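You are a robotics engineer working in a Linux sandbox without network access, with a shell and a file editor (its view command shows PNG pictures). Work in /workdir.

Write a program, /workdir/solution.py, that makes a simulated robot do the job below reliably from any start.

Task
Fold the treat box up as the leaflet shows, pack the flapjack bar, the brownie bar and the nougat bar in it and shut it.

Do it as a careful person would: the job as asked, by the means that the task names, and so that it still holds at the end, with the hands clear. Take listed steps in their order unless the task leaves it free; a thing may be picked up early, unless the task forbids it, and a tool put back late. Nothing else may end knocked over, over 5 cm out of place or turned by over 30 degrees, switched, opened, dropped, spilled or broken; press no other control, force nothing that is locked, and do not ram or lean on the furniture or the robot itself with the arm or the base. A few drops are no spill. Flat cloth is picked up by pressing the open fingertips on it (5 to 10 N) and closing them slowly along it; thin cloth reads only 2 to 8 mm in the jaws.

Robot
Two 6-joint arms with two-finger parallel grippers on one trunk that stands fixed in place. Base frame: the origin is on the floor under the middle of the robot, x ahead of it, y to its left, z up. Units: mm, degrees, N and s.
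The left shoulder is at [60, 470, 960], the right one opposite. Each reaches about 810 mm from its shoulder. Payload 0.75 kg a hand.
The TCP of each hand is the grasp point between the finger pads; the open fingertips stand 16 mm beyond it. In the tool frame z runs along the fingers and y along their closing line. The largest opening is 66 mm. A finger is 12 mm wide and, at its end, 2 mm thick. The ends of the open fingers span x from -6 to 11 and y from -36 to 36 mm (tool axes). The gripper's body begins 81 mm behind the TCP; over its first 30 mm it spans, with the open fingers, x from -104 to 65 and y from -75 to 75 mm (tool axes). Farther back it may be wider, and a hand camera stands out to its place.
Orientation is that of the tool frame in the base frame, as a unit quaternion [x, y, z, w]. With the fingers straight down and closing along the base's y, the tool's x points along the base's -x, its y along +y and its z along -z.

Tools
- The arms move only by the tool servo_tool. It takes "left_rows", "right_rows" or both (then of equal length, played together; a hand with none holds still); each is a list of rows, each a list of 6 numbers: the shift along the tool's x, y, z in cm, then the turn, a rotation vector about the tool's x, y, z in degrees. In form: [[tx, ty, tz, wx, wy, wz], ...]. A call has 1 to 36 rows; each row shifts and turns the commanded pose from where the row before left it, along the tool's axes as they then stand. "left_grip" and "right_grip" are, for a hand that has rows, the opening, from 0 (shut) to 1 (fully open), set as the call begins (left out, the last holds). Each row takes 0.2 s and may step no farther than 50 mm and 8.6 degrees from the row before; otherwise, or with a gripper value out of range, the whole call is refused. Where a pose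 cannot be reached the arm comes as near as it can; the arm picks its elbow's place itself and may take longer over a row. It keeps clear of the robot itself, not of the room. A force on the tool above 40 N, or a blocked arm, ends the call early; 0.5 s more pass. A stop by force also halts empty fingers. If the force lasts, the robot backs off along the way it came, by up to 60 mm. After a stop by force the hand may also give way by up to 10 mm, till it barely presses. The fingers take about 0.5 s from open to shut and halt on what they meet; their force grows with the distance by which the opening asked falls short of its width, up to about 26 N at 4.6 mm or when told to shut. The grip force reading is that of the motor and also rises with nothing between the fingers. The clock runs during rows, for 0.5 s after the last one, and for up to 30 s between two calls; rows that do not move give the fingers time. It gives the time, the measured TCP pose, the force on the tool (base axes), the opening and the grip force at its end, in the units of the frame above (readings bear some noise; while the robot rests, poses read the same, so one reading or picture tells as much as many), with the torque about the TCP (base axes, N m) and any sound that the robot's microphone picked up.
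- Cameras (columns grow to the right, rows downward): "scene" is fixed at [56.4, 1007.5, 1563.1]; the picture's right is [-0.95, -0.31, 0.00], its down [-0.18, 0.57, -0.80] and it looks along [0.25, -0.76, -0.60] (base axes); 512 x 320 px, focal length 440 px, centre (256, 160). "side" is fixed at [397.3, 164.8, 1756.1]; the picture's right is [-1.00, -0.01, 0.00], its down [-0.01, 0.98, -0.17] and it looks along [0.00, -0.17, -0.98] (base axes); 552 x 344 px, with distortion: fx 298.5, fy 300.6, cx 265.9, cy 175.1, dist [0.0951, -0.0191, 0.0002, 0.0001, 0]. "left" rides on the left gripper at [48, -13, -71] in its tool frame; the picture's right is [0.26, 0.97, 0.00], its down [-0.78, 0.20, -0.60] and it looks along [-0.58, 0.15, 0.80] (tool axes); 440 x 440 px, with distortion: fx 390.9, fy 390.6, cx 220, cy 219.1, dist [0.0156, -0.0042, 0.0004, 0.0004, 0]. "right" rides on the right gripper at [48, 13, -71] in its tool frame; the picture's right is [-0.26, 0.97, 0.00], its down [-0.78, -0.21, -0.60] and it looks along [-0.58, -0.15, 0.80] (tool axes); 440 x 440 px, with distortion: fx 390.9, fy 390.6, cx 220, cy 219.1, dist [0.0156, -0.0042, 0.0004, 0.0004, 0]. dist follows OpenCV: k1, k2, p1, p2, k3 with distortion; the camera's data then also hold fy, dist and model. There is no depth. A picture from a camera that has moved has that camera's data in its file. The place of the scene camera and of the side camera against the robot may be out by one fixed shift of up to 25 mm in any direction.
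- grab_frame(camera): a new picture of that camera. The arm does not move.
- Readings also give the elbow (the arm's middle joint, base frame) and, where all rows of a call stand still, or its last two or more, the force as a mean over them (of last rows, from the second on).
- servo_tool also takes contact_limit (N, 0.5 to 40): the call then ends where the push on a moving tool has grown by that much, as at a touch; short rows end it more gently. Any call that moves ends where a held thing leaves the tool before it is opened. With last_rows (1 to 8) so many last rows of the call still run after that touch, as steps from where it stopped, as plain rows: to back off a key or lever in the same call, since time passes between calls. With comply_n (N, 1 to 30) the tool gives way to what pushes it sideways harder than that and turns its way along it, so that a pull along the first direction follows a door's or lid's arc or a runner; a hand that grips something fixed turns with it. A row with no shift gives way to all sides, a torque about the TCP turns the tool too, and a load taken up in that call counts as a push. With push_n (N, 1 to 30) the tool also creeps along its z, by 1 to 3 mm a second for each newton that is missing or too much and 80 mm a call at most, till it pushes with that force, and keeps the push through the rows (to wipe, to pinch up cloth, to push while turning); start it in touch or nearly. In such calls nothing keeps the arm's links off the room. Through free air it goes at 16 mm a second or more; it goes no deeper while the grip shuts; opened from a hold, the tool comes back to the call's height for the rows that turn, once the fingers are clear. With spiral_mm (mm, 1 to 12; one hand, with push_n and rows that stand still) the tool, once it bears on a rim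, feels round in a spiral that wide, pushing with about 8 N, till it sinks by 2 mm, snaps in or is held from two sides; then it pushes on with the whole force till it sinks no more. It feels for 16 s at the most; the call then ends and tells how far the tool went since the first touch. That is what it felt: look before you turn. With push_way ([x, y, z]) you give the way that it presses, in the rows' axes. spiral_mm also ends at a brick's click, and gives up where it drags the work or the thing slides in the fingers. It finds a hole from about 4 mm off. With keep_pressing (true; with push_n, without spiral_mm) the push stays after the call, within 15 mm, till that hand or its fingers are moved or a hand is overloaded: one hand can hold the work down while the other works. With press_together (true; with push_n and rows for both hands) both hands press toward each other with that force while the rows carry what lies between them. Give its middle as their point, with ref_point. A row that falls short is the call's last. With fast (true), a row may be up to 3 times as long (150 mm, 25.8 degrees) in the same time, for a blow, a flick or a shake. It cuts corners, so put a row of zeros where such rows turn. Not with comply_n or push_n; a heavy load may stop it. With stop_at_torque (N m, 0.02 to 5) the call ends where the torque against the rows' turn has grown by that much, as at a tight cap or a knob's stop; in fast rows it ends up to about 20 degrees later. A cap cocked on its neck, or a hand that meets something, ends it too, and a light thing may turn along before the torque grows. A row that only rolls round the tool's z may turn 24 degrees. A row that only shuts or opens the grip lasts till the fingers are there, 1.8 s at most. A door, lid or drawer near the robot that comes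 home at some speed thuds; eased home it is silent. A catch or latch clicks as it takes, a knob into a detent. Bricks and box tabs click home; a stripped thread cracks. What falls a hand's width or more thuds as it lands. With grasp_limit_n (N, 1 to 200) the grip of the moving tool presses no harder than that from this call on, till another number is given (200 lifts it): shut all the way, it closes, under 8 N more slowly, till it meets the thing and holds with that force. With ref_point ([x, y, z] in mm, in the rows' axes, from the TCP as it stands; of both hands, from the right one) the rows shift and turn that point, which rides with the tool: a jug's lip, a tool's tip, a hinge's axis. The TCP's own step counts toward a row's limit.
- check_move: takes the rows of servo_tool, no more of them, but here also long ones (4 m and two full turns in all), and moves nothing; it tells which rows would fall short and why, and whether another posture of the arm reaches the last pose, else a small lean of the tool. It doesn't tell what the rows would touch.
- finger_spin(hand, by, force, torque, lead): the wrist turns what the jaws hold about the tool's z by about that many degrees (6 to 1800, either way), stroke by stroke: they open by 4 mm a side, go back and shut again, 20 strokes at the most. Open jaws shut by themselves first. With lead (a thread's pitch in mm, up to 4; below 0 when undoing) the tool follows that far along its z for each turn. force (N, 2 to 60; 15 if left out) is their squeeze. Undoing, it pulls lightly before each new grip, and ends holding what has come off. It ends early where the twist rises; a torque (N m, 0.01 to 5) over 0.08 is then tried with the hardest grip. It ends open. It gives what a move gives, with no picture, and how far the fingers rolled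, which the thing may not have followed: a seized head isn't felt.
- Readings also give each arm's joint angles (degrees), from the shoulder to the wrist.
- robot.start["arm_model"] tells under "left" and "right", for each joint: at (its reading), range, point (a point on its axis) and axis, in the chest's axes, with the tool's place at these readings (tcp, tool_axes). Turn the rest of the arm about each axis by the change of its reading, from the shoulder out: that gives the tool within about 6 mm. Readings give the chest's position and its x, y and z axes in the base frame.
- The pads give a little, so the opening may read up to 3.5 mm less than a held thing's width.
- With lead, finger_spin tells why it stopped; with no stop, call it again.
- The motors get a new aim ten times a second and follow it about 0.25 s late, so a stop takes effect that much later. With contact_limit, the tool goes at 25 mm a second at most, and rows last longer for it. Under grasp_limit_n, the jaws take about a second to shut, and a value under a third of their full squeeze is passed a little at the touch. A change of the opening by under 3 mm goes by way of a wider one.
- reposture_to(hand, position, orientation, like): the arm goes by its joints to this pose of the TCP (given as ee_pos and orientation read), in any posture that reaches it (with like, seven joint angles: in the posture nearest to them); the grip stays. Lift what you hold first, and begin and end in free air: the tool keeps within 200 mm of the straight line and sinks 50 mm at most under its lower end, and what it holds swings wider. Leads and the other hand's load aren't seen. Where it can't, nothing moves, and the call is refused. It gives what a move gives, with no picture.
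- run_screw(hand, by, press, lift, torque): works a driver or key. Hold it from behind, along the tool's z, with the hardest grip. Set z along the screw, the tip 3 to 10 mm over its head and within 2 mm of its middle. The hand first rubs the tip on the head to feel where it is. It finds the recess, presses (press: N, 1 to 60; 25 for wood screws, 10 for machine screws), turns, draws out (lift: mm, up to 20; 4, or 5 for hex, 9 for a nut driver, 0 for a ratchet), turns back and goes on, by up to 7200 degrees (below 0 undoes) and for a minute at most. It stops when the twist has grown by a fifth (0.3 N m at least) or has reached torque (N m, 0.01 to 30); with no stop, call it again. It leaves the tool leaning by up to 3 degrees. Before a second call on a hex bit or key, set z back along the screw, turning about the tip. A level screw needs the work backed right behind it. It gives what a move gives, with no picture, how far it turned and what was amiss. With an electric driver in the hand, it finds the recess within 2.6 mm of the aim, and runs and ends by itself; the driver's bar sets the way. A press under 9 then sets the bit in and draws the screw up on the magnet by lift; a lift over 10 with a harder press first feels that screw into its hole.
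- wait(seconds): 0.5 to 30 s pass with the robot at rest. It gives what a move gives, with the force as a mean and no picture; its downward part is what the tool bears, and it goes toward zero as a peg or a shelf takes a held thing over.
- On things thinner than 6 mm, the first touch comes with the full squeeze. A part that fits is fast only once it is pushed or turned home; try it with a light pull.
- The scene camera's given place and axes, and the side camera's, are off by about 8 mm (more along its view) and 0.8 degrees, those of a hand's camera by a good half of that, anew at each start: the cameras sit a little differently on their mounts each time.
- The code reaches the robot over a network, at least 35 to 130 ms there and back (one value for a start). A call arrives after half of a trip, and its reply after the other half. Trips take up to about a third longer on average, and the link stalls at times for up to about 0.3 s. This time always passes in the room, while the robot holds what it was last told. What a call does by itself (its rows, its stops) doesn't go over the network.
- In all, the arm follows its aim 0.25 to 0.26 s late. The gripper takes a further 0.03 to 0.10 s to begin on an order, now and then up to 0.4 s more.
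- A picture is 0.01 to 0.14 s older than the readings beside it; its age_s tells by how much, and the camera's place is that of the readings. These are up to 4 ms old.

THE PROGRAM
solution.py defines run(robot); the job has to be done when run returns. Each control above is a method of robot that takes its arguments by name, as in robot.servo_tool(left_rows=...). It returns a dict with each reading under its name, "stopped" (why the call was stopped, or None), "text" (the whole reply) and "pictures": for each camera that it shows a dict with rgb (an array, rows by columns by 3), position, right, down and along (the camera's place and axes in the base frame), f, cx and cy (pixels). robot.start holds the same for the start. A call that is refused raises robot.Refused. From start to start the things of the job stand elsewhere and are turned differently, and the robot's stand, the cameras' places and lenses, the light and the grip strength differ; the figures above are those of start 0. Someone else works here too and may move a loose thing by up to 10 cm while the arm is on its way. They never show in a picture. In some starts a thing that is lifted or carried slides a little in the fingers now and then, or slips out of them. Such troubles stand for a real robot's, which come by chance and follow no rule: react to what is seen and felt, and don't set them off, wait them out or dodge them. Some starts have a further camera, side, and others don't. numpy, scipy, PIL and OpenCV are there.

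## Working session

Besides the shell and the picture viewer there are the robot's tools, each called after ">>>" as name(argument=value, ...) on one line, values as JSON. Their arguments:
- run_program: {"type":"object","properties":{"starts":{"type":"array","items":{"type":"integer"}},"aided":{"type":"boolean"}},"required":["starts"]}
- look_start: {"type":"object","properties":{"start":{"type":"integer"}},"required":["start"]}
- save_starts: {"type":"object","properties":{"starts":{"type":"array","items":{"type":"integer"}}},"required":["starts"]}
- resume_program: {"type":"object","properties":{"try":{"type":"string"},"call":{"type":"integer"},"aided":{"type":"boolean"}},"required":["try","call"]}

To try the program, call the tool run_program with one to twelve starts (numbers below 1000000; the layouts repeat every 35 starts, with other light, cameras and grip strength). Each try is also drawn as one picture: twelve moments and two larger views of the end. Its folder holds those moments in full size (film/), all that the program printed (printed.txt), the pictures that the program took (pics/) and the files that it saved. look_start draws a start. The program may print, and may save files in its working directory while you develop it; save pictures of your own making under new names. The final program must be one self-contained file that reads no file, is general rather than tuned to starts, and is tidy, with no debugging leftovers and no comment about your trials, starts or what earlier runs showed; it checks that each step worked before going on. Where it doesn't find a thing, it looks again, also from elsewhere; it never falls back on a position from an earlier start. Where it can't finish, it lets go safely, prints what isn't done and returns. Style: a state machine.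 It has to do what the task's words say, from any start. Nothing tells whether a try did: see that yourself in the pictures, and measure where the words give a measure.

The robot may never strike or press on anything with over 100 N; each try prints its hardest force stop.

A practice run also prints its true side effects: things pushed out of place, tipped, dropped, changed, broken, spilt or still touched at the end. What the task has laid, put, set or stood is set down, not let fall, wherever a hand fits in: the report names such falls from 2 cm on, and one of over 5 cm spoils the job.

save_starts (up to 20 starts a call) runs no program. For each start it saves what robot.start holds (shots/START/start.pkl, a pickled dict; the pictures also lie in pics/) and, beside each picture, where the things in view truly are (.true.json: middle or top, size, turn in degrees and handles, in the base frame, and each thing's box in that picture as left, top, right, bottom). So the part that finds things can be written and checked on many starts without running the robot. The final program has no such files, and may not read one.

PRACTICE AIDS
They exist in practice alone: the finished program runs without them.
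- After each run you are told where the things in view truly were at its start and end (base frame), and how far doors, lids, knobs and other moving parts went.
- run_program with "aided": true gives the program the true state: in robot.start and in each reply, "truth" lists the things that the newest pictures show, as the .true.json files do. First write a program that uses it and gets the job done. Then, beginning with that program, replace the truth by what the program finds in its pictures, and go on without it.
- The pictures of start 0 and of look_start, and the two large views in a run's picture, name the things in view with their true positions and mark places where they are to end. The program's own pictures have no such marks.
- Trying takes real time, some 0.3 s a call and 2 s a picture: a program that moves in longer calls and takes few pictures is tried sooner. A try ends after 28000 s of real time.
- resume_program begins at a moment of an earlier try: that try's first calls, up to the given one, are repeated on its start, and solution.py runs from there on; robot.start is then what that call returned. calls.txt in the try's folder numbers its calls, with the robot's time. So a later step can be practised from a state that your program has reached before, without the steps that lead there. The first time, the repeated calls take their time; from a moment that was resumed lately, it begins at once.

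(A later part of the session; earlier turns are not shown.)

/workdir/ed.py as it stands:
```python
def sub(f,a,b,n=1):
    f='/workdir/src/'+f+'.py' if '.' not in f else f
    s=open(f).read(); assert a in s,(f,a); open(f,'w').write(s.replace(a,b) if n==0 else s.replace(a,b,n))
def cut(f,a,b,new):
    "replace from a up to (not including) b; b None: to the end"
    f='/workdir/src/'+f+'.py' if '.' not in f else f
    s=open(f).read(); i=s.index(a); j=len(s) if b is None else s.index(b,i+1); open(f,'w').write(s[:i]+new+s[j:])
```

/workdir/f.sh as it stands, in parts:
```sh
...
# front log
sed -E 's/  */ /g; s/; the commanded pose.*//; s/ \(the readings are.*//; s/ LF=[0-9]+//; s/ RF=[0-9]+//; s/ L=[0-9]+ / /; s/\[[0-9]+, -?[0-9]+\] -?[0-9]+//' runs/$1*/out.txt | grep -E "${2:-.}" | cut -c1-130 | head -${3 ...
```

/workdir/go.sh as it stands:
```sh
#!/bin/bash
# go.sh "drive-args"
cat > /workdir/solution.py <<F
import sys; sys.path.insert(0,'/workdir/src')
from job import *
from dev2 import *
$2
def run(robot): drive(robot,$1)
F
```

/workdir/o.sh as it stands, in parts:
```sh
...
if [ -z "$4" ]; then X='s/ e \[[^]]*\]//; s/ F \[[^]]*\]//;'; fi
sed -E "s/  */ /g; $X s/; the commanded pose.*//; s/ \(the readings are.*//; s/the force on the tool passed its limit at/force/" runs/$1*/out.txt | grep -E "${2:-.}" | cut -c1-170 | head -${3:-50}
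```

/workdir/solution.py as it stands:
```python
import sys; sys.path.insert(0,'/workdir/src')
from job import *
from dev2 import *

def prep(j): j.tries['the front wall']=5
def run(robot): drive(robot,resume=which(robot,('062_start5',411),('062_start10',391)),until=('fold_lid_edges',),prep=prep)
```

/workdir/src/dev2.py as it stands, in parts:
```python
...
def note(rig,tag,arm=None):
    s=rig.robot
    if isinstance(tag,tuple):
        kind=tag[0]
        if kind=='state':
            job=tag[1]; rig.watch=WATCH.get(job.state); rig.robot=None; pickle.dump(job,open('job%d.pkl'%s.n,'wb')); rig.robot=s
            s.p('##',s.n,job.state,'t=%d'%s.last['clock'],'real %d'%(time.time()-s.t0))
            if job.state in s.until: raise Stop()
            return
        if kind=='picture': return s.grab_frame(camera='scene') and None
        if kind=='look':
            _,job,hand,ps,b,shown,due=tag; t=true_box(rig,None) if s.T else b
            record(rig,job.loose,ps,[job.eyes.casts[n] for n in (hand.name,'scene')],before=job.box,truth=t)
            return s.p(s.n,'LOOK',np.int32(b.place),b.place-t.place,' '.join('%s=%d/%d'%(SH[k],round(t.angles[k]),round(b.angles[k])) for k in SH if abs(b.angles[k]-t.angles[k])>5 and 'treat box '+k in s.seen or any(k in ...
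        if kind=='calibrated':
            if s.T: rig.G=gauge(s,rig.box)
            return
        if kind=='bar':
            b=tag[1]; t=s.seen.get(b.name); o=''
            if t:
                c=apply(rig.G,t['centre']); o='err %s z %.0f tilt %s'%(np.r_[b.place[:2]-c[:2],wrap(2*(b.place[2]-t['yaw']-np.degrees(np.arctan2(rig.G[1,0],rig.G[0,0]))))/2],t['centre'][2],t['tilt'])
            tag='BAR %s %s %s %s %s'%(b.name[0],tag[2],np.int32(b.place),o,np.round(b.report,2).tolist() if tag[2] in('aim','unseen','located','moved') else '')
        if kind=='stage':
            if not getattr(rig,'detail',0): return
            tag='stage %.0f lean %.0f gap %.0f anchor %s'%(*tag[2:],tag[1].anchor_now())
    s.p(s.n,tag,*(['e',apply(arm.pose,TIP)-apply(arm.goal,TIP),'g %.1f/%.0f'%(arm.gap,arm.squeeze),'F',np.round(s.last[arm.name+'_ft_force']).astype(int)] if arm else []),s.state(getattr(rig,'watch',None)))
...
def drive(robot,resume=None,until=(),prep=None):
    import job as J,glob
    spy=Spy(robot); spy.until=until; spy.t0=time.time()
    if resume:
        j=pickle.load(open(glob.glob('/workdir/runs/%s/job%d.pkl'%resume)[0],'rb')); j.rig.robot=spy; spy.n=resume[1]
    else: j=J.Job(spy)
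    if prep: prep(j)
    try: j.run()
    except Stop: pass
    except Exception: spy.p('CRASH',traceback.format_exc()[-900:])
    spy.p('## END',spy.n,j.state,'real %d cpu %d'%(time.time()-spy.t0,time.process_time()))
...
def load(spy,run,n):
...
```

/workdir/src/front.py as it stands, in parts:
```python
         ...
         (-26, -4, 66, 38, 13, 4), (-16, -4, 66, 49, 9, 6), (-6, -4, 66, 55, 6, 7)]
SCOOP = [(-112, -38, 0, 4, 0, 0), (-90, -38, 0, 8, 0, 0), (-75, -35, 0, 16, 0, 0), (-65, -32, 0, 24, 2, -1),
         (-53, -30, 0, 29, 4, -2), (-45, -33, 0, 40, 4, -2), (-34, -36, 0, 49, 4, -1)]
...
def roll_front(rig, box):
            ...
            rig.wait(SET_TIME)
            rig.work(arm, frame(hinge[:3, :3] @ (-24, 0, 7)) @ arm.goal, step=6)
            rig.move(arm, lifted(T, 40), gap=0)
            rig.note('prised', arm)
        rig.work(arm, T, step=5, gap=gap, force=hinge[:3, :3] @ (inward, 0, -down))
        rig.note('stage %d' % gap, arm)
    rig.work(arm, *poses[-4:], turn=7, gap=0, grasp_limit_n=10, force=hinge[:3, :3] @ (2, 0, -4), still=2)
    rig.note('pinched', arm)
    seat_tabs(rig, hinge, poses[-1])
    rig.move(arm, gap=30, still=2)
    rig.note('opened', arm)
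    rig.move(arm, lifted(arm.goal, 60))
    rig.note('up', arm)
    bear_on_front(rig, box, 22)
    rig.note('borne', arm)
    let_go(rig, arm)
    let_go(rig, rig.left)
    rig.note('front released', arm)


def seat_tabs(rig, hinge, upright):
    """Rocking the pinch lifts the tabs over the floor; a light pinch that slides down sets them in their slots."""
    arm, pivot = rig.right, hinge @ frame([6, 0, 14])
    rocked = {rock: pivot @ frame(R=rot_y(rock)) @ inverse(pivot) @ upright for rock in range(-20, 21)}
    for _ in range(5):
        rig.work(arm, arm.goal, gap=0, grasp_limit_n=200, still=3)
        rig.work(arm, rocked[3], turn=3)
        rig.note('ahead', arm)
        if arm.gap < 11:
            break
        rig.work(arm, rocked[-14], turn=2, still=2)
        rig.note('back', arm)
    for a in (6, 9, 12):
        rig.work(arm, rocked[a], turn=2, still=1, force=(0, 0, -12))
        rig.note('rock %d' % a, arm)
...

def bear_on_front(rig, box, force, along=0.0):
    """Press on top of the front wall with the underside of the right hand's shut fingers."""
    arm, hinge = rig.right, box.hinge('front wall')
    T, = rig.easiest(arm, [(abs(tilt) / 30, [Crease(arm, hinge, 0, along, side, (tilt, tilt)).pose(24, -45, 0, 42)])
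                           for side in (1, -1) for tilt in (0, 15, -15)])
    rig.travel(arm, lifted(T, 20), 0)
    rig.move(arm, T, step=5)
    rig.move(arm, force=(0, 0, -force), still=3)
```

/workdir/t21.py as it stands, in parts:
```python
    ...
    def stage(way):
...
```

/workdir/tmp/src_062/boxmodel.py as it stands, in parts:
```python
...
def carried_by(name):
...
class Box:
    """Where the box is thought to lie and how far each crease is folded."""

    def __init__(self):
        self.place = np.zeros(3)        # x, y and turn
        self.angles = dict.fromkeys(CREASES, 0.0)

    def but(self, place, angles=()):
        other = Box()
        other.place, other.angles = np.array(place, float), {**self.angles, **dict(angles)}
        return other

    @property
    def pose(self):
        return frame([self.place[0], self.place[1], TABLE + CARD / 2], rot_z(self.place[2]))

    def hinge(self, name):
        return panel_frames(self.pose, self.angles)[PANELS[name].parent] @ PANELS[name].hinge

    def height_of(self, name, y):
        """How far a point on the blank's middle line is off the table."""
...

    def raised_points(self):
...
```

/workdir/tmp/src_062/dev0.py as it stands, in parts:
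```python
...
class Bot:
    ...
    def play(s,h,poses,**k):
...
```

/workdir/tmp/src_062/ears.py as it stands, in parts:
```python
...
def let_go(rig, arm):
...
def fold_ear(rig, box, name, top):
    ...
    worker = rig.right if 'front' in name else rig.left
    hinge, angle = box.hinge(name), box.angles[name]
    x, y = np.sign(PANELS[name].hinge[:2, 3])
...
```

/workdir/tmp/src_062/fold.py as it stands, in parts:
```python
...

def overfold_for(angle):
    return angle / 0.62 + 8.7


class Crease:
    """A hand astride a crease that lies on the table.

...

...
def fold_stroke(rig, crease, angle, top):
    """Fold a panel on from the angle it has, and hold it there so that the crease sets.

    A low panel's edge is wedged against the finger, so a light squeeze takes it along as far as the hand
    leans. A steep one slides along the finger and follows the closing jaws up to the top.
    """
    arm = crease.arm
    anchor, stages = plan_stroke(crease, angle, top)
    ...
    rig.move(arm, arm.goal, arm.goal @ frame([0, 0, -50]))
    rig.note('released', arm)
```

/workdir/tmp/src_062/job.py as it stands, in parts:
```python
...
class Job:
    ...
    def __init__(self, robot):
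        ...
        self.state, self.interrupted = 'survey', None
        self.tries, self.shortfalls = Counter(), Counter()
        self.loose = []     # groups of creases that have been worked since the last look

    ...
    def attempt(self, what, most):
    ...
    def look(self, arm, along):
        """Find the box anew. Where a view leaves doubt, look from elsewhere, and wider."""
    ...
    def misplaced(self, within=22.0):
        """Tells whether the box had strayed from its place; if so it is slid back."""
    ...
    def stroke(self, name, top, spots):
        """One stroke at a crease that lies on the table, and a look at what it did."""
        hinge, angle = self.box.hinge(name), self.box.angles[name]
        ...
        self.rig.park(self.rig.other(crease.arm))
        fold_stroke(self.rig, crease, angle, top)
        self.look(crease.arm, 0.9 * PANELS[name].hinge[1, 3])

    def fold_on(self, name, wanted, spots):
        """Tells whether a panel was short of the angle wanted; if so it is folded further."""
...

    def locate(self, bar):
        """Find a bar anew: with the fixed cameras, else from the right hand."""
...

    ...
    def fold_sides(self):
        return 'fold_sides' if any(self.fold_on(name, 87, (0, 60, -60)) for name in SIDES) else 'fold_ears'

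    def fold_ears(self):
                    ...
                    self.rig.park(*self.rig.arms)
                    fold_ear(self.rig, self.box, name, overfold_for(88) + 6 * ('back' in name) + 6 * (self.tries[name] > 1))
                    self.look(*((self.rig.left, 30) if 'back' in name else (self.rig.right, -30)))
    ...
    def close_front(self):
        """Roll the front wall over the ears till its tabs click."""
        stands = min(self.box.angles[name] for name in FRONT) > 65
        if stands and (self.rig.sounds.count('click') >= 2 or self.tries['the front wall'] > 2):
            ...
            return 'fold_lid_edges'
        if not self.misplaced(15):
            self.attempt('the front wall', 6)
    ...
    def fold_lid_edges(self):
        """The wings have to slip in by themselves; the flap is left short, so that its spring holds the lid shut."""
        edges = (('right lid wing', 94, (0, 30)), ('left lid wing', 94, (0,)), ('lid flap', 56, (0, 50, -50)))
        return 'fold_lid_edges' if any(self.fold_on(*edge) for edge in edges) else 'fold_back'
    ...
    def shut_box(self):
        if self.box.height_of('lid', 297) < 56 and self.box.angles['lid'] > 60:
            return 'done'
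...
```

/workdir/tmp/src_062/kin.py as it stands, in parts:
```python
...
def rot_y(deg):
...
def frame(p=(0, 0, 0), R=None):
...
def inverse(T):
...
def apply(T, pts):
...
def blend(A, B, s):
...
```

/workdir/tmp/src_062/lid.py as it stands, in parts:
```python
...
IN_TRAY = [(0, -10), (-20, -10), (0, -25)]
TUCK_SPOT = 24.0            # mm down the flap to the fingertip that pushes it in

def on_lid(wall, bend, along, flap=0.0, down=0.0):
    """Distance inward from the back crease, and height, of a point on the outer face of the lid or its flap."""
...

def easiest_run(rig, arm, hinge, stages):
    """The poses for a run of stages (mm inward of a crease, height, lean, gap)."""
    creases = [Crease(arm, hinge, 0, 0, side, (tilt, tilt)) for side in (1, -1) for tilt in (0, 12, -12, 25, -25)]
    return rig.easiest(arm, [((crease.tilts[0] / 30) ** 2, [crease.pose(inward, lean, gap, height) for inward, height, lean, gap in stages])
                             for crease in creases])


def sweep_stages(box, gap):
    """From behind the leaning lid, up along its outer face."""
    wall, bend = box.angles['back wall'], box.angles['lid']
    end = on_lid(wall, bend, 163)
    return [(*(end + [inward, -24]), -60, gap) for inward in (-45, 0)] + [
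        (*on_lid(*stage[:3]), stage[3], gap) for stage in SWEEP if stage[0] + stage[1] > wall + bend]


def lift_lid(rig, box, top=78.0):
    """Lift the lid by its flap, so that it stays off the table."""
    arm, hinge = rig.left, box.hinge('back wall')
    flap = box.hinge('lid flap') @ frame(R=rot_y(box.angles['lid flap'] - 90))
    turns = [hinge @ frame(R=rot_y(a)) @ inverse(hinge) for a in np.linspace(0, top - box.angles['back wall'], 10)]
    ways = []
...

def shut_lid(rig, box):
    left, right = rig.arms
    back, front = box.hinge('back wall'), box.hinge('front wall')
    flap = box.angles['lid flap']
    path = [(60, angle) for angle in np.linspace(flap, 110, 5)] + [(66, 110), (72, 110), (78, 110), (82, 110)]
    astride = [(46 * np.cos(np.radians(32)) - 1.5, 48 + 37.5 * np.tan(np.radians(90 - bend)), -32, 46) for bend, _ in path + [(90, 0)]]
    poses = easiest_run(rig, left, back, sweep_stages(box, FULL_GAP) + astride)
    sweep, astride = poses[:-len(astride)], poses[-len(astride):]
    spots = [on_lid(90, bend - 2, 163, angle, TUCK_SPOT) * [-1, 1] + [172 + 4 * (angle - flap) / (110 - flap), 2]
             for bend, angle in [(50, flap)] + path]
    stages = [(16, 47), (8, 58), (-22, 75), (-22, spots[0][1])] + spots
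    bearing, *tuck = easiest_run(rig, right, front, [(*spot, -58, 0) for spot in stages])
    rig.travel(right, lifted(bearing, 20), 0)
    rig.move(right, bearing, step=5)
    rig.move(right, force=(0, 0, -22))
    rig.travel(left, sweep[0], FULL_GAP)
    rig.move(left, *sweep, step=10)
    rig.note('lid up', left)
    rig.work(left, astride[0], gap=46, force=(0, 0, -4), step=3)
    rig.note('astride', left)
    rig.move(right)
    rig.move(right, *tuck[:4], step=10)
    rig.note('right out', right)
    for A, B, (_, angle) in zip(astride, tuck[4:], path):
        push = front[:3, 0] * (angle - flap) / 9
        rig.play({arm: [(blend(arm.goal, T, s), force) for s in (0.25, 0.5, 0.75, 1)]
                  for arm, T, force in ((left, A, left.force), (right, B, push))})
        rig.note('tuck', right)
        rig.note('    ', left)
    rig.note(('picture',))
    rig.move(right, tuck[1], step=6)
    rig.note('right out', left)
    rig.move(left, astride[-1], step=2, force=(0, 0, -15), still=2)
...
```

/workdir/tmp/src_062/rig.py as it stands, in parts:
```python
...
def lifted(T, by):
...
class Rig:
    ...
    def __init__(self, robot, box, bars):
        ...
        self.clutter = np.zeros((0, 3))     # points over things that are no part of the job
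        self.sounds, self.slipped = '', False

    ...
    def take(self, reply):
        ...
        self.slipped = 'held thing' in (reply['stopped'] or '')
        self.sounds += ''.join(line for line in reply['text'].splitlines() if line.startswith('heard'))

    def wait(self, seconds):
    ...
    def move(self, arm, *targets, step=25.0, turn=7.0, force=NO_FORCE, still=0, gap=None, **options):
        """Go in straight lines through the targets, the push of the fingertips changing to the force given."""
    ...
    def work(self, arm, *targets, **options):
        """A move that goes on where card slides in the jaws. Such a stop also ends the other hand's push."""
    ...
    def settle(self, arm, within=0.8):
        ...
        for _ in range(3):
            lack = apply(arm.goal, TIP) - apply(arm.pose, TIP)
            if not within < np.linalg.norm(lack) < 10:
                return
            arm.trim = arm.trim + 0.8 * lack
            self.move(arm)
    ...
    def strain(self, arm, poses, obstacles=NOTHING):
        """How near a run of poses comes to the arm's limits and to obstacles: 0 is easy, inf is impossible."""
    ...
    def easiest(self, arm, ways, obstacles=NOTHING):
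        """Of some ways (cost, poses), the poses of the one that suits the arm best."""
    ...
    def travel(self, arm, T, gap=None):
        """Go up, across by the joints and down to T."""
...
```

```bash
cd /workdir && cat > e2.py <<'E'
from ed import *
cut('front','SCOOP = [','RAISE =','''SCOOP = [(-112, -38, 0, 2, 0, 0), (-99, -38, 0, 3, 4, 0), (-92, -38, 0, 16, 6, -2), (-83, -36, 0, 27, 6, -1),
         (-71, -33, 0, 33, 4, 0), (-53, -30, 0, 31, 4, -2), (-45, -33, 0, 40, 4, -2), (-34, -36, 0, 49, 4, -1)]
''')
cut('front','    seat_tabs(rig','def bear_on','''    seat_tabs(rig, hinge, poses[-1])
    rig.move(arm, gap=30, grasp_limit_n=200, still=2)
    rig.move(arm, lifted(arm.goal, 60))
    let_go(rig, rig.left)
    rig.note('front released', arm)


def seat_tabs(rig, hinge, upright):
    """Rocking the pinch outward lifts the tabs over the floor; rocking it inward drives them into their slots."""
    arm, pivot = rig.right, hinge @ frame([6, 0, 14])
    outward, level, inward = [pivot @ frame(R=rot_y(rock)) @ inverse(pivot) @ upright for rock in (-14, 3, 12)]
    for _ in range(6):
        rig.work(arm, arm.goal, gap=0, grasp_limit_n=200, still=3)
        rig.work(arm, level, turn=3)
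        rig.note('level', arm)
        if arm.gap > 11:
            rig.work(arm, outward, turn=2, still=2)
        elif arm.gap > 2 * CARD:
            rig.work(arm, inward, turn=1.5, force=(0, 0, -12), still=2)
            rig.note('inward', arm)
            rig.work(arm, arm.goal, arm.goal, arm.goal, level, turn=3, gap=0, grasp_limit_n=7, force=(0, 0, -6))
        if rig.clicks >= 2 or arm.gap < 2 * CARD:
            return


''')
cut('front','def bear_on',None,'''def easiest_run(rig, arm, hinge, stages):
    """The poses for a run of stages (mm inward of a crease, height, lean, gap)."""
    creases = [Crease(arm, hinge, 0, 0, side, (tilt, tilt)) for side in (1, -1) for tilt in (0, 12, -12, 25, -25)]
    return rig.easiest(arm, [((crease.tilts[0] / 30) ** 2, [crease.pose(inward, lean, gap, height) for inward, height, lean, gap in stages])
                             for crease in creases])


def bear_on_front(rig, box, later=()):
    """Press on top of the front wall with the underside of the right hand's shut fingers.

    Gives the poses for some later places of the fingertips (mm inward of the front crease, height).
    """
    arm = rig.right
    bearing, *poses = easiest_run(rig, arm, box.hinge('front wall'), [(*spot, -58, 0) for spot in [(16, 47), *later]])
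    rig.travel(arm, lifted(bearing, 20), 0)
    rig.move(arm, bearing, step=5)
    rig.move(arm, force=(0, 0, -22), still=2)
    rig.note('borne', arm)
    return poses
''')
cut('lid','def easiest_run','def lift_lid','''def sweep_stages(box, gap):
    """From behind the lid that leans back, along its outer face. A lid that leans forward is met right at its crease."""
    wall, bend = box.angles['back wall'], box.angles['lid']
    if wall + bend > 80:
        return [(*(on_lid(wall, bend, 45) - [40, 0]), -60, 46)] + [
            (*on_lid(*angles, 45), np.interp(sum(angles), (122, 150), (-60, -32)), 46) for angles in np.linspace((wall, bend), (90, 60), 6)]
    return [(*(on_lid(wall, bend, 163) + [inward, -24]), -60, gap) for inward in (-45, 0)] + [
        (*on_lid(*stage[:3]), stage[3], gap) for stage in SWEEP if stage[0] + stage[1] > wall + bend]


''')
sub('lid','TUCK_SPOT = 24.0 ','TUCK_SPOT = 31.0 ')
cut('lid','def shut_lid',None,'''def shut_lid(rig, box):
    """The left hand, astride the lid's crease, brings the lid down while the right hand tucks its flap in."""
    left, right = rig.arms
    flap = min(box.angles['lid flap'], 60)
    path = [(60, angle) for angle in np.linspace(flap, 108, 5)] + [(66, 108), (72, 108), (77, 108), (81, 108)]
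    astride = [(37.5, 48 + 37.5 * np.tan(np.radians(90 - bend)), -32, 46) for bend, _ in path + [(90, 0)]]
    poses = easiest_run(rig, left, box.hinge('back wall'), sweep_stages(box, FULL_GAP) + astride)
    sweep, astride = poses[:-len(astride)], poses[-len(astride):]
    spots = [on_lid(90, bend - 2, 163, angle, np.interp(bend, (66, 81), (TUCK_SPOT, 26)) - 3 * (angle == flap)) * [-1, 1]
             + [172 + 4 * (angle - flap) / (108 - flap), 2] for bend, angle in [(50, flap)] + path]
    tuck = bear_on_front(rig, box, [(8, 58), (-22, 75), (-22, spots[0][1])] + spots)
    rig.travel(left, sweep[0], sweep_stages(box, FULL_GAP)[0][-1])
    going = rig.move(left, *sweep, step=10) and rig.work(left, astride[0], gap=46, force=(0, 0, -4), step=3)
    rig.note('astride', left)
    rig.move(right)
    rig.move(right, *tuck[:4], step=10)
    for A, B, (_, angle) in zip(astride, tuck[4:], path):
        push = box.hinge('front wall')[:3, 0] * (angle - flap) / 9
        going = going and left.lack < 16 and right.lack < 9 and rig.play({
            arm: [(blend(arm.goal, T, s), force) for s in (0.25, 0.5, 0.75, 1)] for arm, T, force in ((left, A, left.force), (right, B, push))})
        rig.note('tuck %.0f' % left.lack, right)
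    going = going and right.lack < 9
    rig.move(right, lifted(tuck[1], max(right.goal[2, 3] - tuck[1][2, 3], 0)), step=6)
    rig.note('right out', left)
    if going and rig.move(left, astride[-1], step=2, force=(0, 0, -15), still=2) and rig.move(left, force=(0, 0, -25), still=2):
        rig.wait(SET_TIME)
        rig.note('pressed', left)
    rig.move(left, gap=52)
    rig.move(left, left.goal, left.goal @ frame([0, 0, -25]), frame([0, 50, 50]) @ left.goal, step=12)
    rig.move(right, lifted(right.goal, 40))
    rig.note('lid released', left)
''')
sub('motion','''    @property
    def firm(self):''','''    @property
    def lack(self):
        """How far the fingertips are from their goal."""
        return np.linalg.norm(apply(self.goal, TIP) - apply(self.pose, TIP))

    @property
    def firm(self):''')
sub('rig',"self.sounds, self.slipped = '', False","self.clicks, self.slipped = 0, False")
sub('rig',"self.sounds += ''.join(line for line in reply['text'].splitlines() if line.startswith('heard'))","self.clicks += sum(line.count('click') for line in reply['text'].splitlines() if line.startswith('heard'))")
sub('rig','''            lack = apply(arm.goal, TIP) - apply(arm.pose, TIP)
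            if not within < np.linalg.norm(lack) < 10:
                return
            arm.trim = arm.trim + 0.8 * lack''','''            if not within < arm.lack < 10:
                return
            arm.trim = arm.trim + 0.8 * (apply(arm.goal, TIP) - apply(arm.pose, TIP))''')
cut('job','        stands = min(','        if not self.misplaced(15)','''        if self.box.angles['front wall'] > 78:
            self.box.angles.update(dict.fromkeys(FRONT, 89.0))
            bear_on_front(self.rig, self.box)
            let_go(self.rig, self.rig.right)
            if self.rig.clicks >= 2 or self.tries['the front wall'] > 2:
                self.worktop.place[1] -= 45
                return 'fold_lid_edges'
''')
sub('job',"('lid flap', 56,","('lid flap', 63,")
sub('job',"self.box.height_of('lid', 297) < 56 and","self.box.height_of('lid', 297) < 90 and")
E
python3 e2.py
for s in 5 10 12 34; do sed -n "/fold_sides/,/close_front/p" runs/062_start$s/out.txt | grep -E "==|held|LOOK|!!|TROUB" | sed -E 's/  */ /g; s/; the commanded pose.*//; s/ \(the readings are.*//; s/ e \[[^]]*\]//; s/ F \[[^]]*\]//; s/ \[[0-9]+, -?[0-9]+\] -?[0-9]+//; s/LOOK \[[^]]*\] \[[^]]*\]/LOOK/; s/(== [a-z]+ side [a-z]+ -?[0-9]+).*/\1/;s/stopped in row//; s/the force on the tool passed its limit at//' | cut -c1-90 | tr '\n' '|'; echo; echo; done
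```

```text
98 == right side left -60|109 held g 51.3/8 R=40|117 LOOK R=19/17 RF=0/1 RB=0/3 0.96|117 == right side left -60|128 held g 45.3/6 R=84|136 LOOK R=47/48 RF=0/0 RB=0/0 0.94|153 LOOK 0.97|153 == right side left -60|172 held g 14.7/0 R=141 RF=-14 RB=-14|182 LOOK R=82/84 RF=0/0 RB=0/0 0.96|182 == left side left 60|193 held g 53.2/11 L=42 R=82|201 LOOK L=20/14 LF=0/0 LB=0/7 0.96|201 == left side left 60|210 held g 46.2/9 L=81 R=82|219 LOOK L=46/45 LF=0/0 LB=0/0 0.96|219 == left side left 60|238 held g 13.2/0 L=139 R=82 LF=-11 LB=-11|249 LOOK L=81/81 LF=0/0 LB=0/0 0.96|266 LOOK 0.96|266 == left side left 60| !! 281 [' 1 (left hand):  42 N|291 LOOK L=83/83 LF=-6/-7 LB=-6/-6 0.96|298 ear held g 0.0/26 L=75 R=82 LF=-6 LB=148|307 LOOK L=75/76 LB=86/2 0.91|315 ear held g 0.0/25 L=75 R=82 LF=-6 LB=160|324 LOOK L=75/75 LB=95/95 0.94|332 ear held g 0.0/25 L=75 R=73 LF=-6 LB=95 RB=153|341 LOOK R=73/75 RB=90/89 0.95|348 ear held g 0.0/26 L=74 R=73 LF=144 LB=95 RB=90|357 LOOK L=74/75 LF=84/87 0.93|365 ear held g 0.0/25 L=74 R=73 LF=84 RF=150 LB=95 RB=90|374 LOOK R=73/74 RF=88/92 0.91|374 == right side left -30|387 held g 55.2/7 L=74 R=92 LF=84 RF=88 LB=95 RB=90|394 LOOK R=83/84 RF=88/87 RB=90/89 0.94|394 == left side left 30|404 held g 56.1/0 L=92 R=83 LF=84 RF=88 LB=95 RB=90|411 LOOK L=83/84 LF=84/84 LB=95/109 0.93|

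118 == right side left -60|129 held g 51.3/10 R=40|137 LOOK R=18/19 RF=0/0 RB=0/2 0.94|137 == right side left -60|148 held g 47.0/5 R=84|156 LOOK R=48/47 RF=0/0 RB=0/0 0.94|156 == right side left -60| !! 174 [' 1 (left hand): the held thing left the tool| !! 175 [' 1 (left hand): the held thing left the tool|177 held g 13.6/0 R=140 RF=-12 RB=-12|187 LOOK R=82/83 RF=-1/-1 RB=-1/-1 0.93|204 LOOK 0.95|204 == left side left 60|216 held g 50.8/9 L=40 R=82|225 LOOK L=19/13 LF=0/1 LB=0/12 0.94|225 == left side left 60|236 held g 43.2/9 L=76 R=81| !! 237 [' 3 (left hand): the held thing left the tool|244 LOOK L=42/41 LF=0/0 LB=0/0 0.96|244 == left side left 60| !! 262 [' 1 (left hand): the held thing left the tool|264 held g 12.2/0 L=140 R=81 LF=-12 LB=-12|274 LOOK L=82/82 LF=0/0 LB=0/0 0.96|291 LOOK 0.92|298 ear held g 0.0/25 L=74 R=81 LB=151|307 LOOK L=74/74 LB=88/88 0.92|315 ear held g 0.0/25 L=74 R=73 LB=88 RB=152|324 LOOK R=73/74 RB=89/89 0.92|332 ear held g 0.0/26 L=73 R=73 LF=145 LB=88 RB=89|341 LOOK L=73/74 LF=84/88 0.96|349 ear held g 0.0/24 L=73 R=73 LF=84 RF=150 LB=88 RB=89|358 LOOK R=73/74 RF=88/87 0.95|358 == right side left -30|368 held g 56.0/7 L=73 R=92 LF=84 RF=88 LB=88 RB=89|375 LOOK R=82/83 RF=87/87 RB=89/88 0.94|375 == left side left 30|384 held g 55.4/7 L=92 R=82 LF=84 RF=87 LB=88 RB=89|391 LOOK L=82/83 LF=84/84 LB=88/88 0.92|

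175 == right side left -60|186 held g 51.4/9 R=40|194 LOOK R=18/11 RF=0/8 RB=0/5 0.71|199 LOOK R=18/18 RF=0/0 RB=0/1 0.95|199 == right side left -60|211 held g 46.0/8 R=81|219 LOOK R=45/35 RF=0/5 RB=0/4 0.80|236 LOOK R=45/36 RF=0/5 0.90|236 == right side left -60|247 held g 23.8/0 R=118|256 LOOK R=68/65 RF=0/0 RB=0/4 0.83|256 == right side left -60| !! 268 [' 2 (left hand):  45 N|275 LOOK R=68/66 RF=0/1 RB=0/-1 0.80|275 == right side left 0|293 held g 10.0/0 R=159 RF=-72 RB=-72| !! 294 [' 1 (left hand): the held thing left the tool|303 LOOK R=91/90 RF=-35/-35 RB=-35/-35 0.78|303 == left side left 0|314 held g 51.9/8 L=41 R=91 RF=-35 RB=-35|322 LOOK L=20/23 LF=0/-3 LB=0/3 0.78|326 LOOK L=20/21 LF=0/1 LB=0/1 0.92|326 == left side left 60|338 held g 45.4/7 L=84 R=91 RB=-35|346 LOOK L=48/48 LF=0/-3 LB=0/1 0.83|346 == left side left 60| !! 363 [' 1 (left hand): the held thing left the tool|365 held g 14.2/0 L=141 R=91 LF=-14 LB=-14 RB=-35|375 LOOK L=83/83 LF=0/-1 LB=0/1 0.80|383 ear held g 0.0/18 L=76 R=90 RF=-35 LB=149|392 LOOK L=76/77 LB=87/93 0.83|400 ear held g 0.0/19 L=76 R=82 RF=-35 LB=87 RB=154|408 LOOK R=82/81 RB=90/90 0.83|415 ear held g 0.0/19 L=74 R=82 LF=142 RF=-35 LB=87 RB=90|424 LOOK L=74/76 LF=83/83 0.94|432 ear held g 0.0/18 L=74 R=82 LF=83 RF=144 LB=87 RB=90|441 LOOK R=82/82 RF=84/84 0.94|441 == right side left -30|454 held g 56.1/7 L=74 R=92 LF=83 RF=84 LB=87 RB=90|461 LOOK R=92/91 RF=84/81 RB=90/90 0.82|461 == left side left 30|470 held g 56.1/7 L=92 R=92 LF=83 RF=84 LB=87 RB=90|477 LOOK L=83/84 LF=83/79 LB=87/87 0.79|

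118 == right side left -60|129 held g 51.5/10 R=40|137 LOOK R=18/18 RF=0/1 RB=0/2 0.97|137 == right side left -60|148 held g 46.0/8 R=83|156 LOOK R=46/47 RF=0/0 RB=0/-1 0.96|156 == right side left -60|175 held g 14.4/3 R=143 RF=-18 RB=-18|185 LOOK R=84/85 RF=-5/-5 RB=-5/-5 0.98|185 == left side left 60|196 held g 53.8/11 L=43 R=84 RB=-5|204 LOOK L=21/18 LF=0/1 LB=0/6 0.97|204 == left side left 60|215 held g 44.5/8 L=84 R=84 RB=-5|223 LOOK L=48/48 LF=0/0 LB=0/0 0.97|223 == left side left 60| !! 241 [' 1 (left hand):  44 N|251 LOOK L=76/76 LF=-2/-2 LB=-2/-2 0.94|251 == left side left 60| !! 267 [' 1 (left hand):  43 N|277 LOOK L=79/80 LF=-7/-8 LB=-7/-8 0.94|277 == left side left 60| !! 293 [' 1 (left hand): the held thing left the tool|295 held g 9.8/2 L=157 R=83 LF=-65 LB=-65 RB=-5|305 LOOK L=92/93 LF=-34/1 LB=-34/-34 0.94|313 ear held g 0.0/25 L=84 R=83 LF=-34 RF=-5 LB=146|322 LOOK L=84/84 LF=-34/1 LB=85/85 0.94|330 ear held g 0.0/26 L=84 R=76 LF=-34 RF=-5 LB=85 RB=154|339 LOOK R=76/77 LF=-34/1 RB=90/90 0.94| !! 346 [' 17 (right hand):  40 N|354 LOOK L=83/84 LF=4/4 0.90|371 LOOK 0.95|379 ear held g 0.0/26 L=82 R=76 LF=154 RF=-5 LB=85 RB=90|388 LOOK L=82/82 LF=90/89 0.90|396 ear held g 0.0/25 L=82 R=76 LF=90 RF=150 LB=85 RB=90|405 LOOK R=76/77 RF=87/87 0.89|405 == right side left -30|416 held g 54.2/3 L=82 R=92 LF=90 RF=87 LB=85 RB=90|423 LOOK R=84/85 RF=87/87 RB=90/89 0.94|423 == left side left 30|433 held g 55.4/0 L=92 R=84 LF=90 RF=87 LB=85 RB=90|440 LOOK L=92/92 LF=90/90 LB=85/89 0.94|
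```

```bash
cd /workdir && cat > e3.py <<'E'
from ed import *
cut('job','    def fold_on','    def locate','''    def fold_on(self, name, least, top, spots):
        """Tells whether a panel was short of its least angle; if so it gets a stroke, to the top where it is steep enough."""
        angle = self.box.angles[name]
        if angle > least - 2 * max(self.tries[name] - 3, 0):
            return False
        if not self.misplaced():
            self.attempt(name, 9)
            self.loose = [{name: ANY_ANGLE}] + [{ear: range(-24, 9, 8)} for ear in carried_by(name)[1:]]
            if self.stroke(name, top + 4 * self.full_strokes[name], spots) and angle >= SLIDING:
                self.full_strokes[name] += 1
        return True

''')
sub('job',"self.tries, self.shortfalls =","self.tries, self.full_strokes =")
sub('job','''        fold_stroke(self.rig, crease, angle, top)
        self.look(crease.arm, 0.9 * PANELS[name].hinge[1, 3])
''','''        whole = fold_stroke(self.rig, crease, angle, top)
        self.look(crease.arm, 0.9 * PANELS[name].hinge[1, 3])
        return whole
''')
sub('job','and a look at what it did."""','and a look at what it did. Tells whether it ran to its end."""')
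sub('job',"self.fold_on(name, 87, (0, 60, -60))","self.fold_on(name, 79, 148, (0, 60, -60))")
sub('job',"edges = (('right lid wing', 94, (0, 30)), ('left lid wing', 94, (0,)), ('lid flap', 63, (0, 50, -50)))","edges = (('right lid wing', 91, 158, (0, 30)), ('left lid wing', 91, 158, (0,)), ('lid flap', 55, 106, (0, 50, -50)))")
sub('job',"overfold_for(88) + 6","151 + 6")
cut('fold','def overfold_for','class Crease','')
sub('fold',"    rig.note('released', arm)\n","    rig.note('released', arm)\n    return going\n")
sub('fold',"follows the closing jaws up to the top.\n","follows the closing jaws up to the top.\n    Tells whether the stroke ran to its end.\n")
sub('ears',"hinge, angle = box.hinge(name), box.angles[name]","hinge, angle = box.hinge(name), min(box.angles[name], -3)")
sub('dev2',"getattr(rig,'detail',0)","getattr(rig,'detail',1)")
sub('dev2',"j.rig.robot=spy; spy.n=resume[1]","j.rig.robot=spy; spy.n=resume[1]; j.__dict__.setdefault('full_strokes',Counter()); j.rig.__dict__.setdefault('clicks',0)")
E
python3 e3.py
for s in 11 21 34; do sed -n "/fold_lid_edges/,/== lid flap/p" runs/062_start$s/out.txt | grep -E "==|held|LOOK|!!|TROUB" | sed -E 's/  */ /g; s/; the commanded pose.*//; s/ \(the readings are.*//; s/ e \[[^]]*\]//; s/ F \[[^]]*\]//; s/ \[[0-9]+, -?[0-9]+\] -?[0-9]+//; s/LOOK \[[^]]*\] \[[^]]*\]/LOOK/; s/(== [a-z]+ lid wing [a-z]+ -?[0-9]+).*/\1/;s/stopped in row//; s/the force on the tool passed its limit at//; s/ [TI]=[0-9/]+//g; s/ flap=[0-9]//' | cut -c1-90 | tr '\n' '|'; echo; echo; done; head -c 600 runs/062_start34/calls.txt; nproc; free -g | head -2
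```

```text
567 LOOK LF=90/83 RF=90/82 0.87|567 == right lid wing left 30|578 held g 41.5/0 LW=0 RW=10|586 LOOK RW=10/12 0.92|586 == right lid wing left 30|597 held g 44.9/10 LW=0 RW=80| !! 598 [' 5 (left hand): the held thing left the tool|605 LOOK RW=45/44 0.92|605 == right lid wing left 30|622 held g 7.5/0 LW=0 RW=164|632 LOOK RW=97/97 0.91|632 == left lid wing left 0|640 held g 42.4/0 LW=15 RW=97|648 LOOK LW=15/12 0.90|648 == left lid wing left 0|659 held g 33.1/0 LW=107 RW=97|667 LOOK LW=61/62 0.92|667 == left lid wing left 0|682 held g 9.0/0 LW=164 RW=97|692 LOOK LW=86/88 0.92|692 == left lid wing left 0|705 held g 5.5/0 LW=171 RW=96|715 LOOK LW=102/109 0.90|715 == lid flap left 0 -1 (0, 0) LW=102 RW=96|735 == lid flap left 0 -1 (0, 0) LW=102 RW=967|770 LOOK LF=90/83 LW=102/110 0.81|778 flap held g 2.0/26 lid=-01|790 LOOK LF=90/84 B=28/23 lid=-1/6 LW=102/1105/52 0.78|796 LOOK B=28/23 lid=-1/6 LW=102/1105/52 0.80|812 LOOK B=40/34 lid=0/8 LW=102/1105/53 0.78|836 LOOK lid=0/8 LW=102/1105/53 0.78|842 LOOK B=40/33 lid=0/85/52 0.78|847 LOOK B=40/34 lid=0/8 LW=102/1105/53 0.73|872 LOOK lid=0/8 LW=102/1105/52 0.79|891 LOOK lid=0/8 LW=102/1105/52 0.77|897 LOOK B=40/33 lid=0/85/52 0.77|902 LOOK B=40/34 lid=0/8 LW=102/1105/52 0.77|932 LOOK B=59/50 lid=53/550/50 0.80| !! 938 [' 18 (left hand):  40 N|963 LOOK B=52/53 lid=49/490/50 0.77|969 LOOK B=52/50 lid=49/490/46 0.76|974 LOOK B=52/53 lid=49/460/50 0.78|1004 LOOK B=62/80 lid=59/11 RW=103/965/50 0.28|1010 LOOK RF=90/84 B=54/53 lid=59/61 RW=103/975/51 0.77|1015 LOOK B=54/16 lid=59/86 RW=103/975/50 0.32|1045 LOOK B=49/47 lid=70/68 RW=104/975/51 0.26|1050 LOOK RF=90/84 B=49/52 lid=70/69 RW=104/975/54 0.84|

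534 LOOK RF=90/83 0.89|534 == right lid wing left 30|543 held g 44.6/0 LW=0 RW=18|551 LOOK RW=18/23 0.94|551 == right lid wing left 30| !! 561 [' 24 (left hand):  40 N|569 LOOK RW=56/56 0.94|569 == right lid wing left 30|588 held g 10.1/0 LW=0 RW=164|598 LOOK RW=96/97 0.91|598 == left lid wing left 0|609 held g 44.3/0 LW=20 RW=96|617 LOOK LW=20/17 0.91|617 == left lid wing left 0|627 held g 28.4/0 LW=114 RW=96|636 LOOK LW=66/67 0.92|636 == left lid wing left 0|651 held g 9.0/0 LW=165 RW=96|661 LOOK LW=98/98 0.92|661 == lid flap left 0 -1 (0, 0) LW=98 RW=96|680 == lid flap left 0 -1 (0, 0) LW=98 RW=968|707 flap held g 2.2/25 lid=-02|719 LOOK B=28/24 lid=-1/56/53 0.66|725 LOOK B=28/24 lid=-1/56/53 0.83|741 LOOK B=40/31 lid=0/96/53 0.60|747 LOOK B=40/36 lid=0/56/52 0.80|771 LOOK lid=0/56/52 0.59|777 LOOK RF=90/84 lid=0/56/51 0.79|804 LOOK lid=0/56/51 0.58|810 LOOK RF=90/84 lid=0/56/51 0.81|834 LOOK lid=0/56/51 0.61|840 LOOK RF=90/84 lid=0/5 0.81|871 LOOK B=88/85 lid=95/915/54 0.71|877 LOOK LB=89/84 B=88/85 lid=95/915/52 0.80|877 TROUBLE the left arm finds no posture for its move B=88 lid=95 LW=96 RW=955|883 LOOK LB=89/82 RB=89/84 B=88/84 lid=95/935/55 0.86|

646 LOOK RF=90/81 0.86|646 == right lid wing left 30|655 held g 50.3/11 LW=0 RW=49|663 LOOK RW=24/22 0.91|663 == right lid wing left 30| !! 672 [' 25 (left hand):  40 N|681 LOOK RW=59/59 0.90|681 == right lid wing left 30|700 held g 10.1/0 LW=0 RW=164|711 LOOK RW=96/96 0.88|711 == left lid wing left 0|723 held g 42.9/0 LW=12 RW=96|732 LOOK LW=12/13 0.89|732 == left lid wing left 0|744 held g 33.1/0 LW=109 RW=96|752 LOOK LW=63/64 0.89|752 == left lid wing left 0|770 held g 9.8/0 LW=162 RW=96|780 LOOK LW=95/96 0.88|780 == lid flap left 0 -1 (0, 0) LW=95 RW=96|799 == lid flap left 0 -1 (0, 0) LW=95 RW=966|834 LOOK 0.85|842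 flap held g 2.0/32 lid=-07|854 LOOK B=28/26 lid=-1/0 0.73|860 LOOK B=28/24 lid=-1/4 0.86|876 LOOK B=40/34 lid=0/4 0.83|900 LOOK 0.83|924 LOOK 0.81|948 LOOK 0.81|973 LOOK 0.83|1003 LOOK B=88/86 lid=95/865/52 0.63|1009 LOOK LB=89/83 B=88/89 lid=95/805/53 0.78| !! 1014 [' 1 (left hand):  40 N|1014 TROUBLE the left arm met something on its way B=90 lid=92 LW=94 RW=947|1025 LOOK LB=89/84 B=88/88 lid=95/904/53 0.81|

1 3.6 s servo_tool
2 5.7 s servo_tool
3 5.8 s grab_frame
4 5.8 s grab_frame
5 7.6 s grab_frame
6 7.6 s grab_frame
7 14.1 s servo_tool
8 15.1 s wait
9 15.1 s grab_frame
10 18.7 s servo_tool
11 19.8 s wait
12 19.9 s grab_frame
13 24.8 s servo_tool
14 25.9 s wait
15 25.9 s grab_frame
16 33.9 s servo_tool
17 36.9 s servo_tool
18 37.9 s wait
19 38.0 s grab_frame
20 41.3 s servo_tool
21 42.3 s wait
22 42.4 s grab_frame
23 47.5 s servo_tool
24 48.6 s wait
25 48.6 s grab_frame
26 51.8 s servo_tool
27 52.8 s wait
28 52.9 s grab_frame
29 57.2 s servo_tool
30 58.3 s wait
31 58.3 s grab_frame
32 61.3 s se2
               total        used        free      shared  buff/cache   available
Mem:               3           0           3           0           0           3
```

```bash
cd /workdir && grep -n "overfold_for\|sounds\|shortfalls" src/*.py; grep -n "full_strokes" src/job.py | head -3; ./go.sh "" && python3 -c "
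import solution,pickle,sys
from job import *
# dry check of the planners that changed
j=pickle.load(open('runs/062_start11/job932.pkl','rb')); b=j.box
print([round(b.angles[k]) for k in ('back wall','lid')], len(easiest_run(j.rig,j.rig.left,b.hinge('back wall'),sweep_stages(b,66))))
for s,n in ((5,411),(12,477),(34,440)):
    j=pickle.load(open('runs/062_start%d/job%d.pkl'%(s,n),'rb')); b=j.box
    T,=easiest_run(j.rig,j.rig.right,b.hinge('front wall'),[(16,47,-58,0)]); print(j.rig.strain(j.rig.right,[T]))
"; cat solution.py
```

```text
26:        self.tries, self.full_strokes = Counter(), Counter()
99:            if self.stroke(name, top + 4 * self.full_strokes[name], spots) and angle >= SLIDING:
100:                self.full_strokes[name] += 1
[50, 55] 7
0.0
0.0
0.0
import sys; sys.path.insert(0,'/workdir/src')
from job import *
from dev2 import *

def run(robot): drive(robot,)
```

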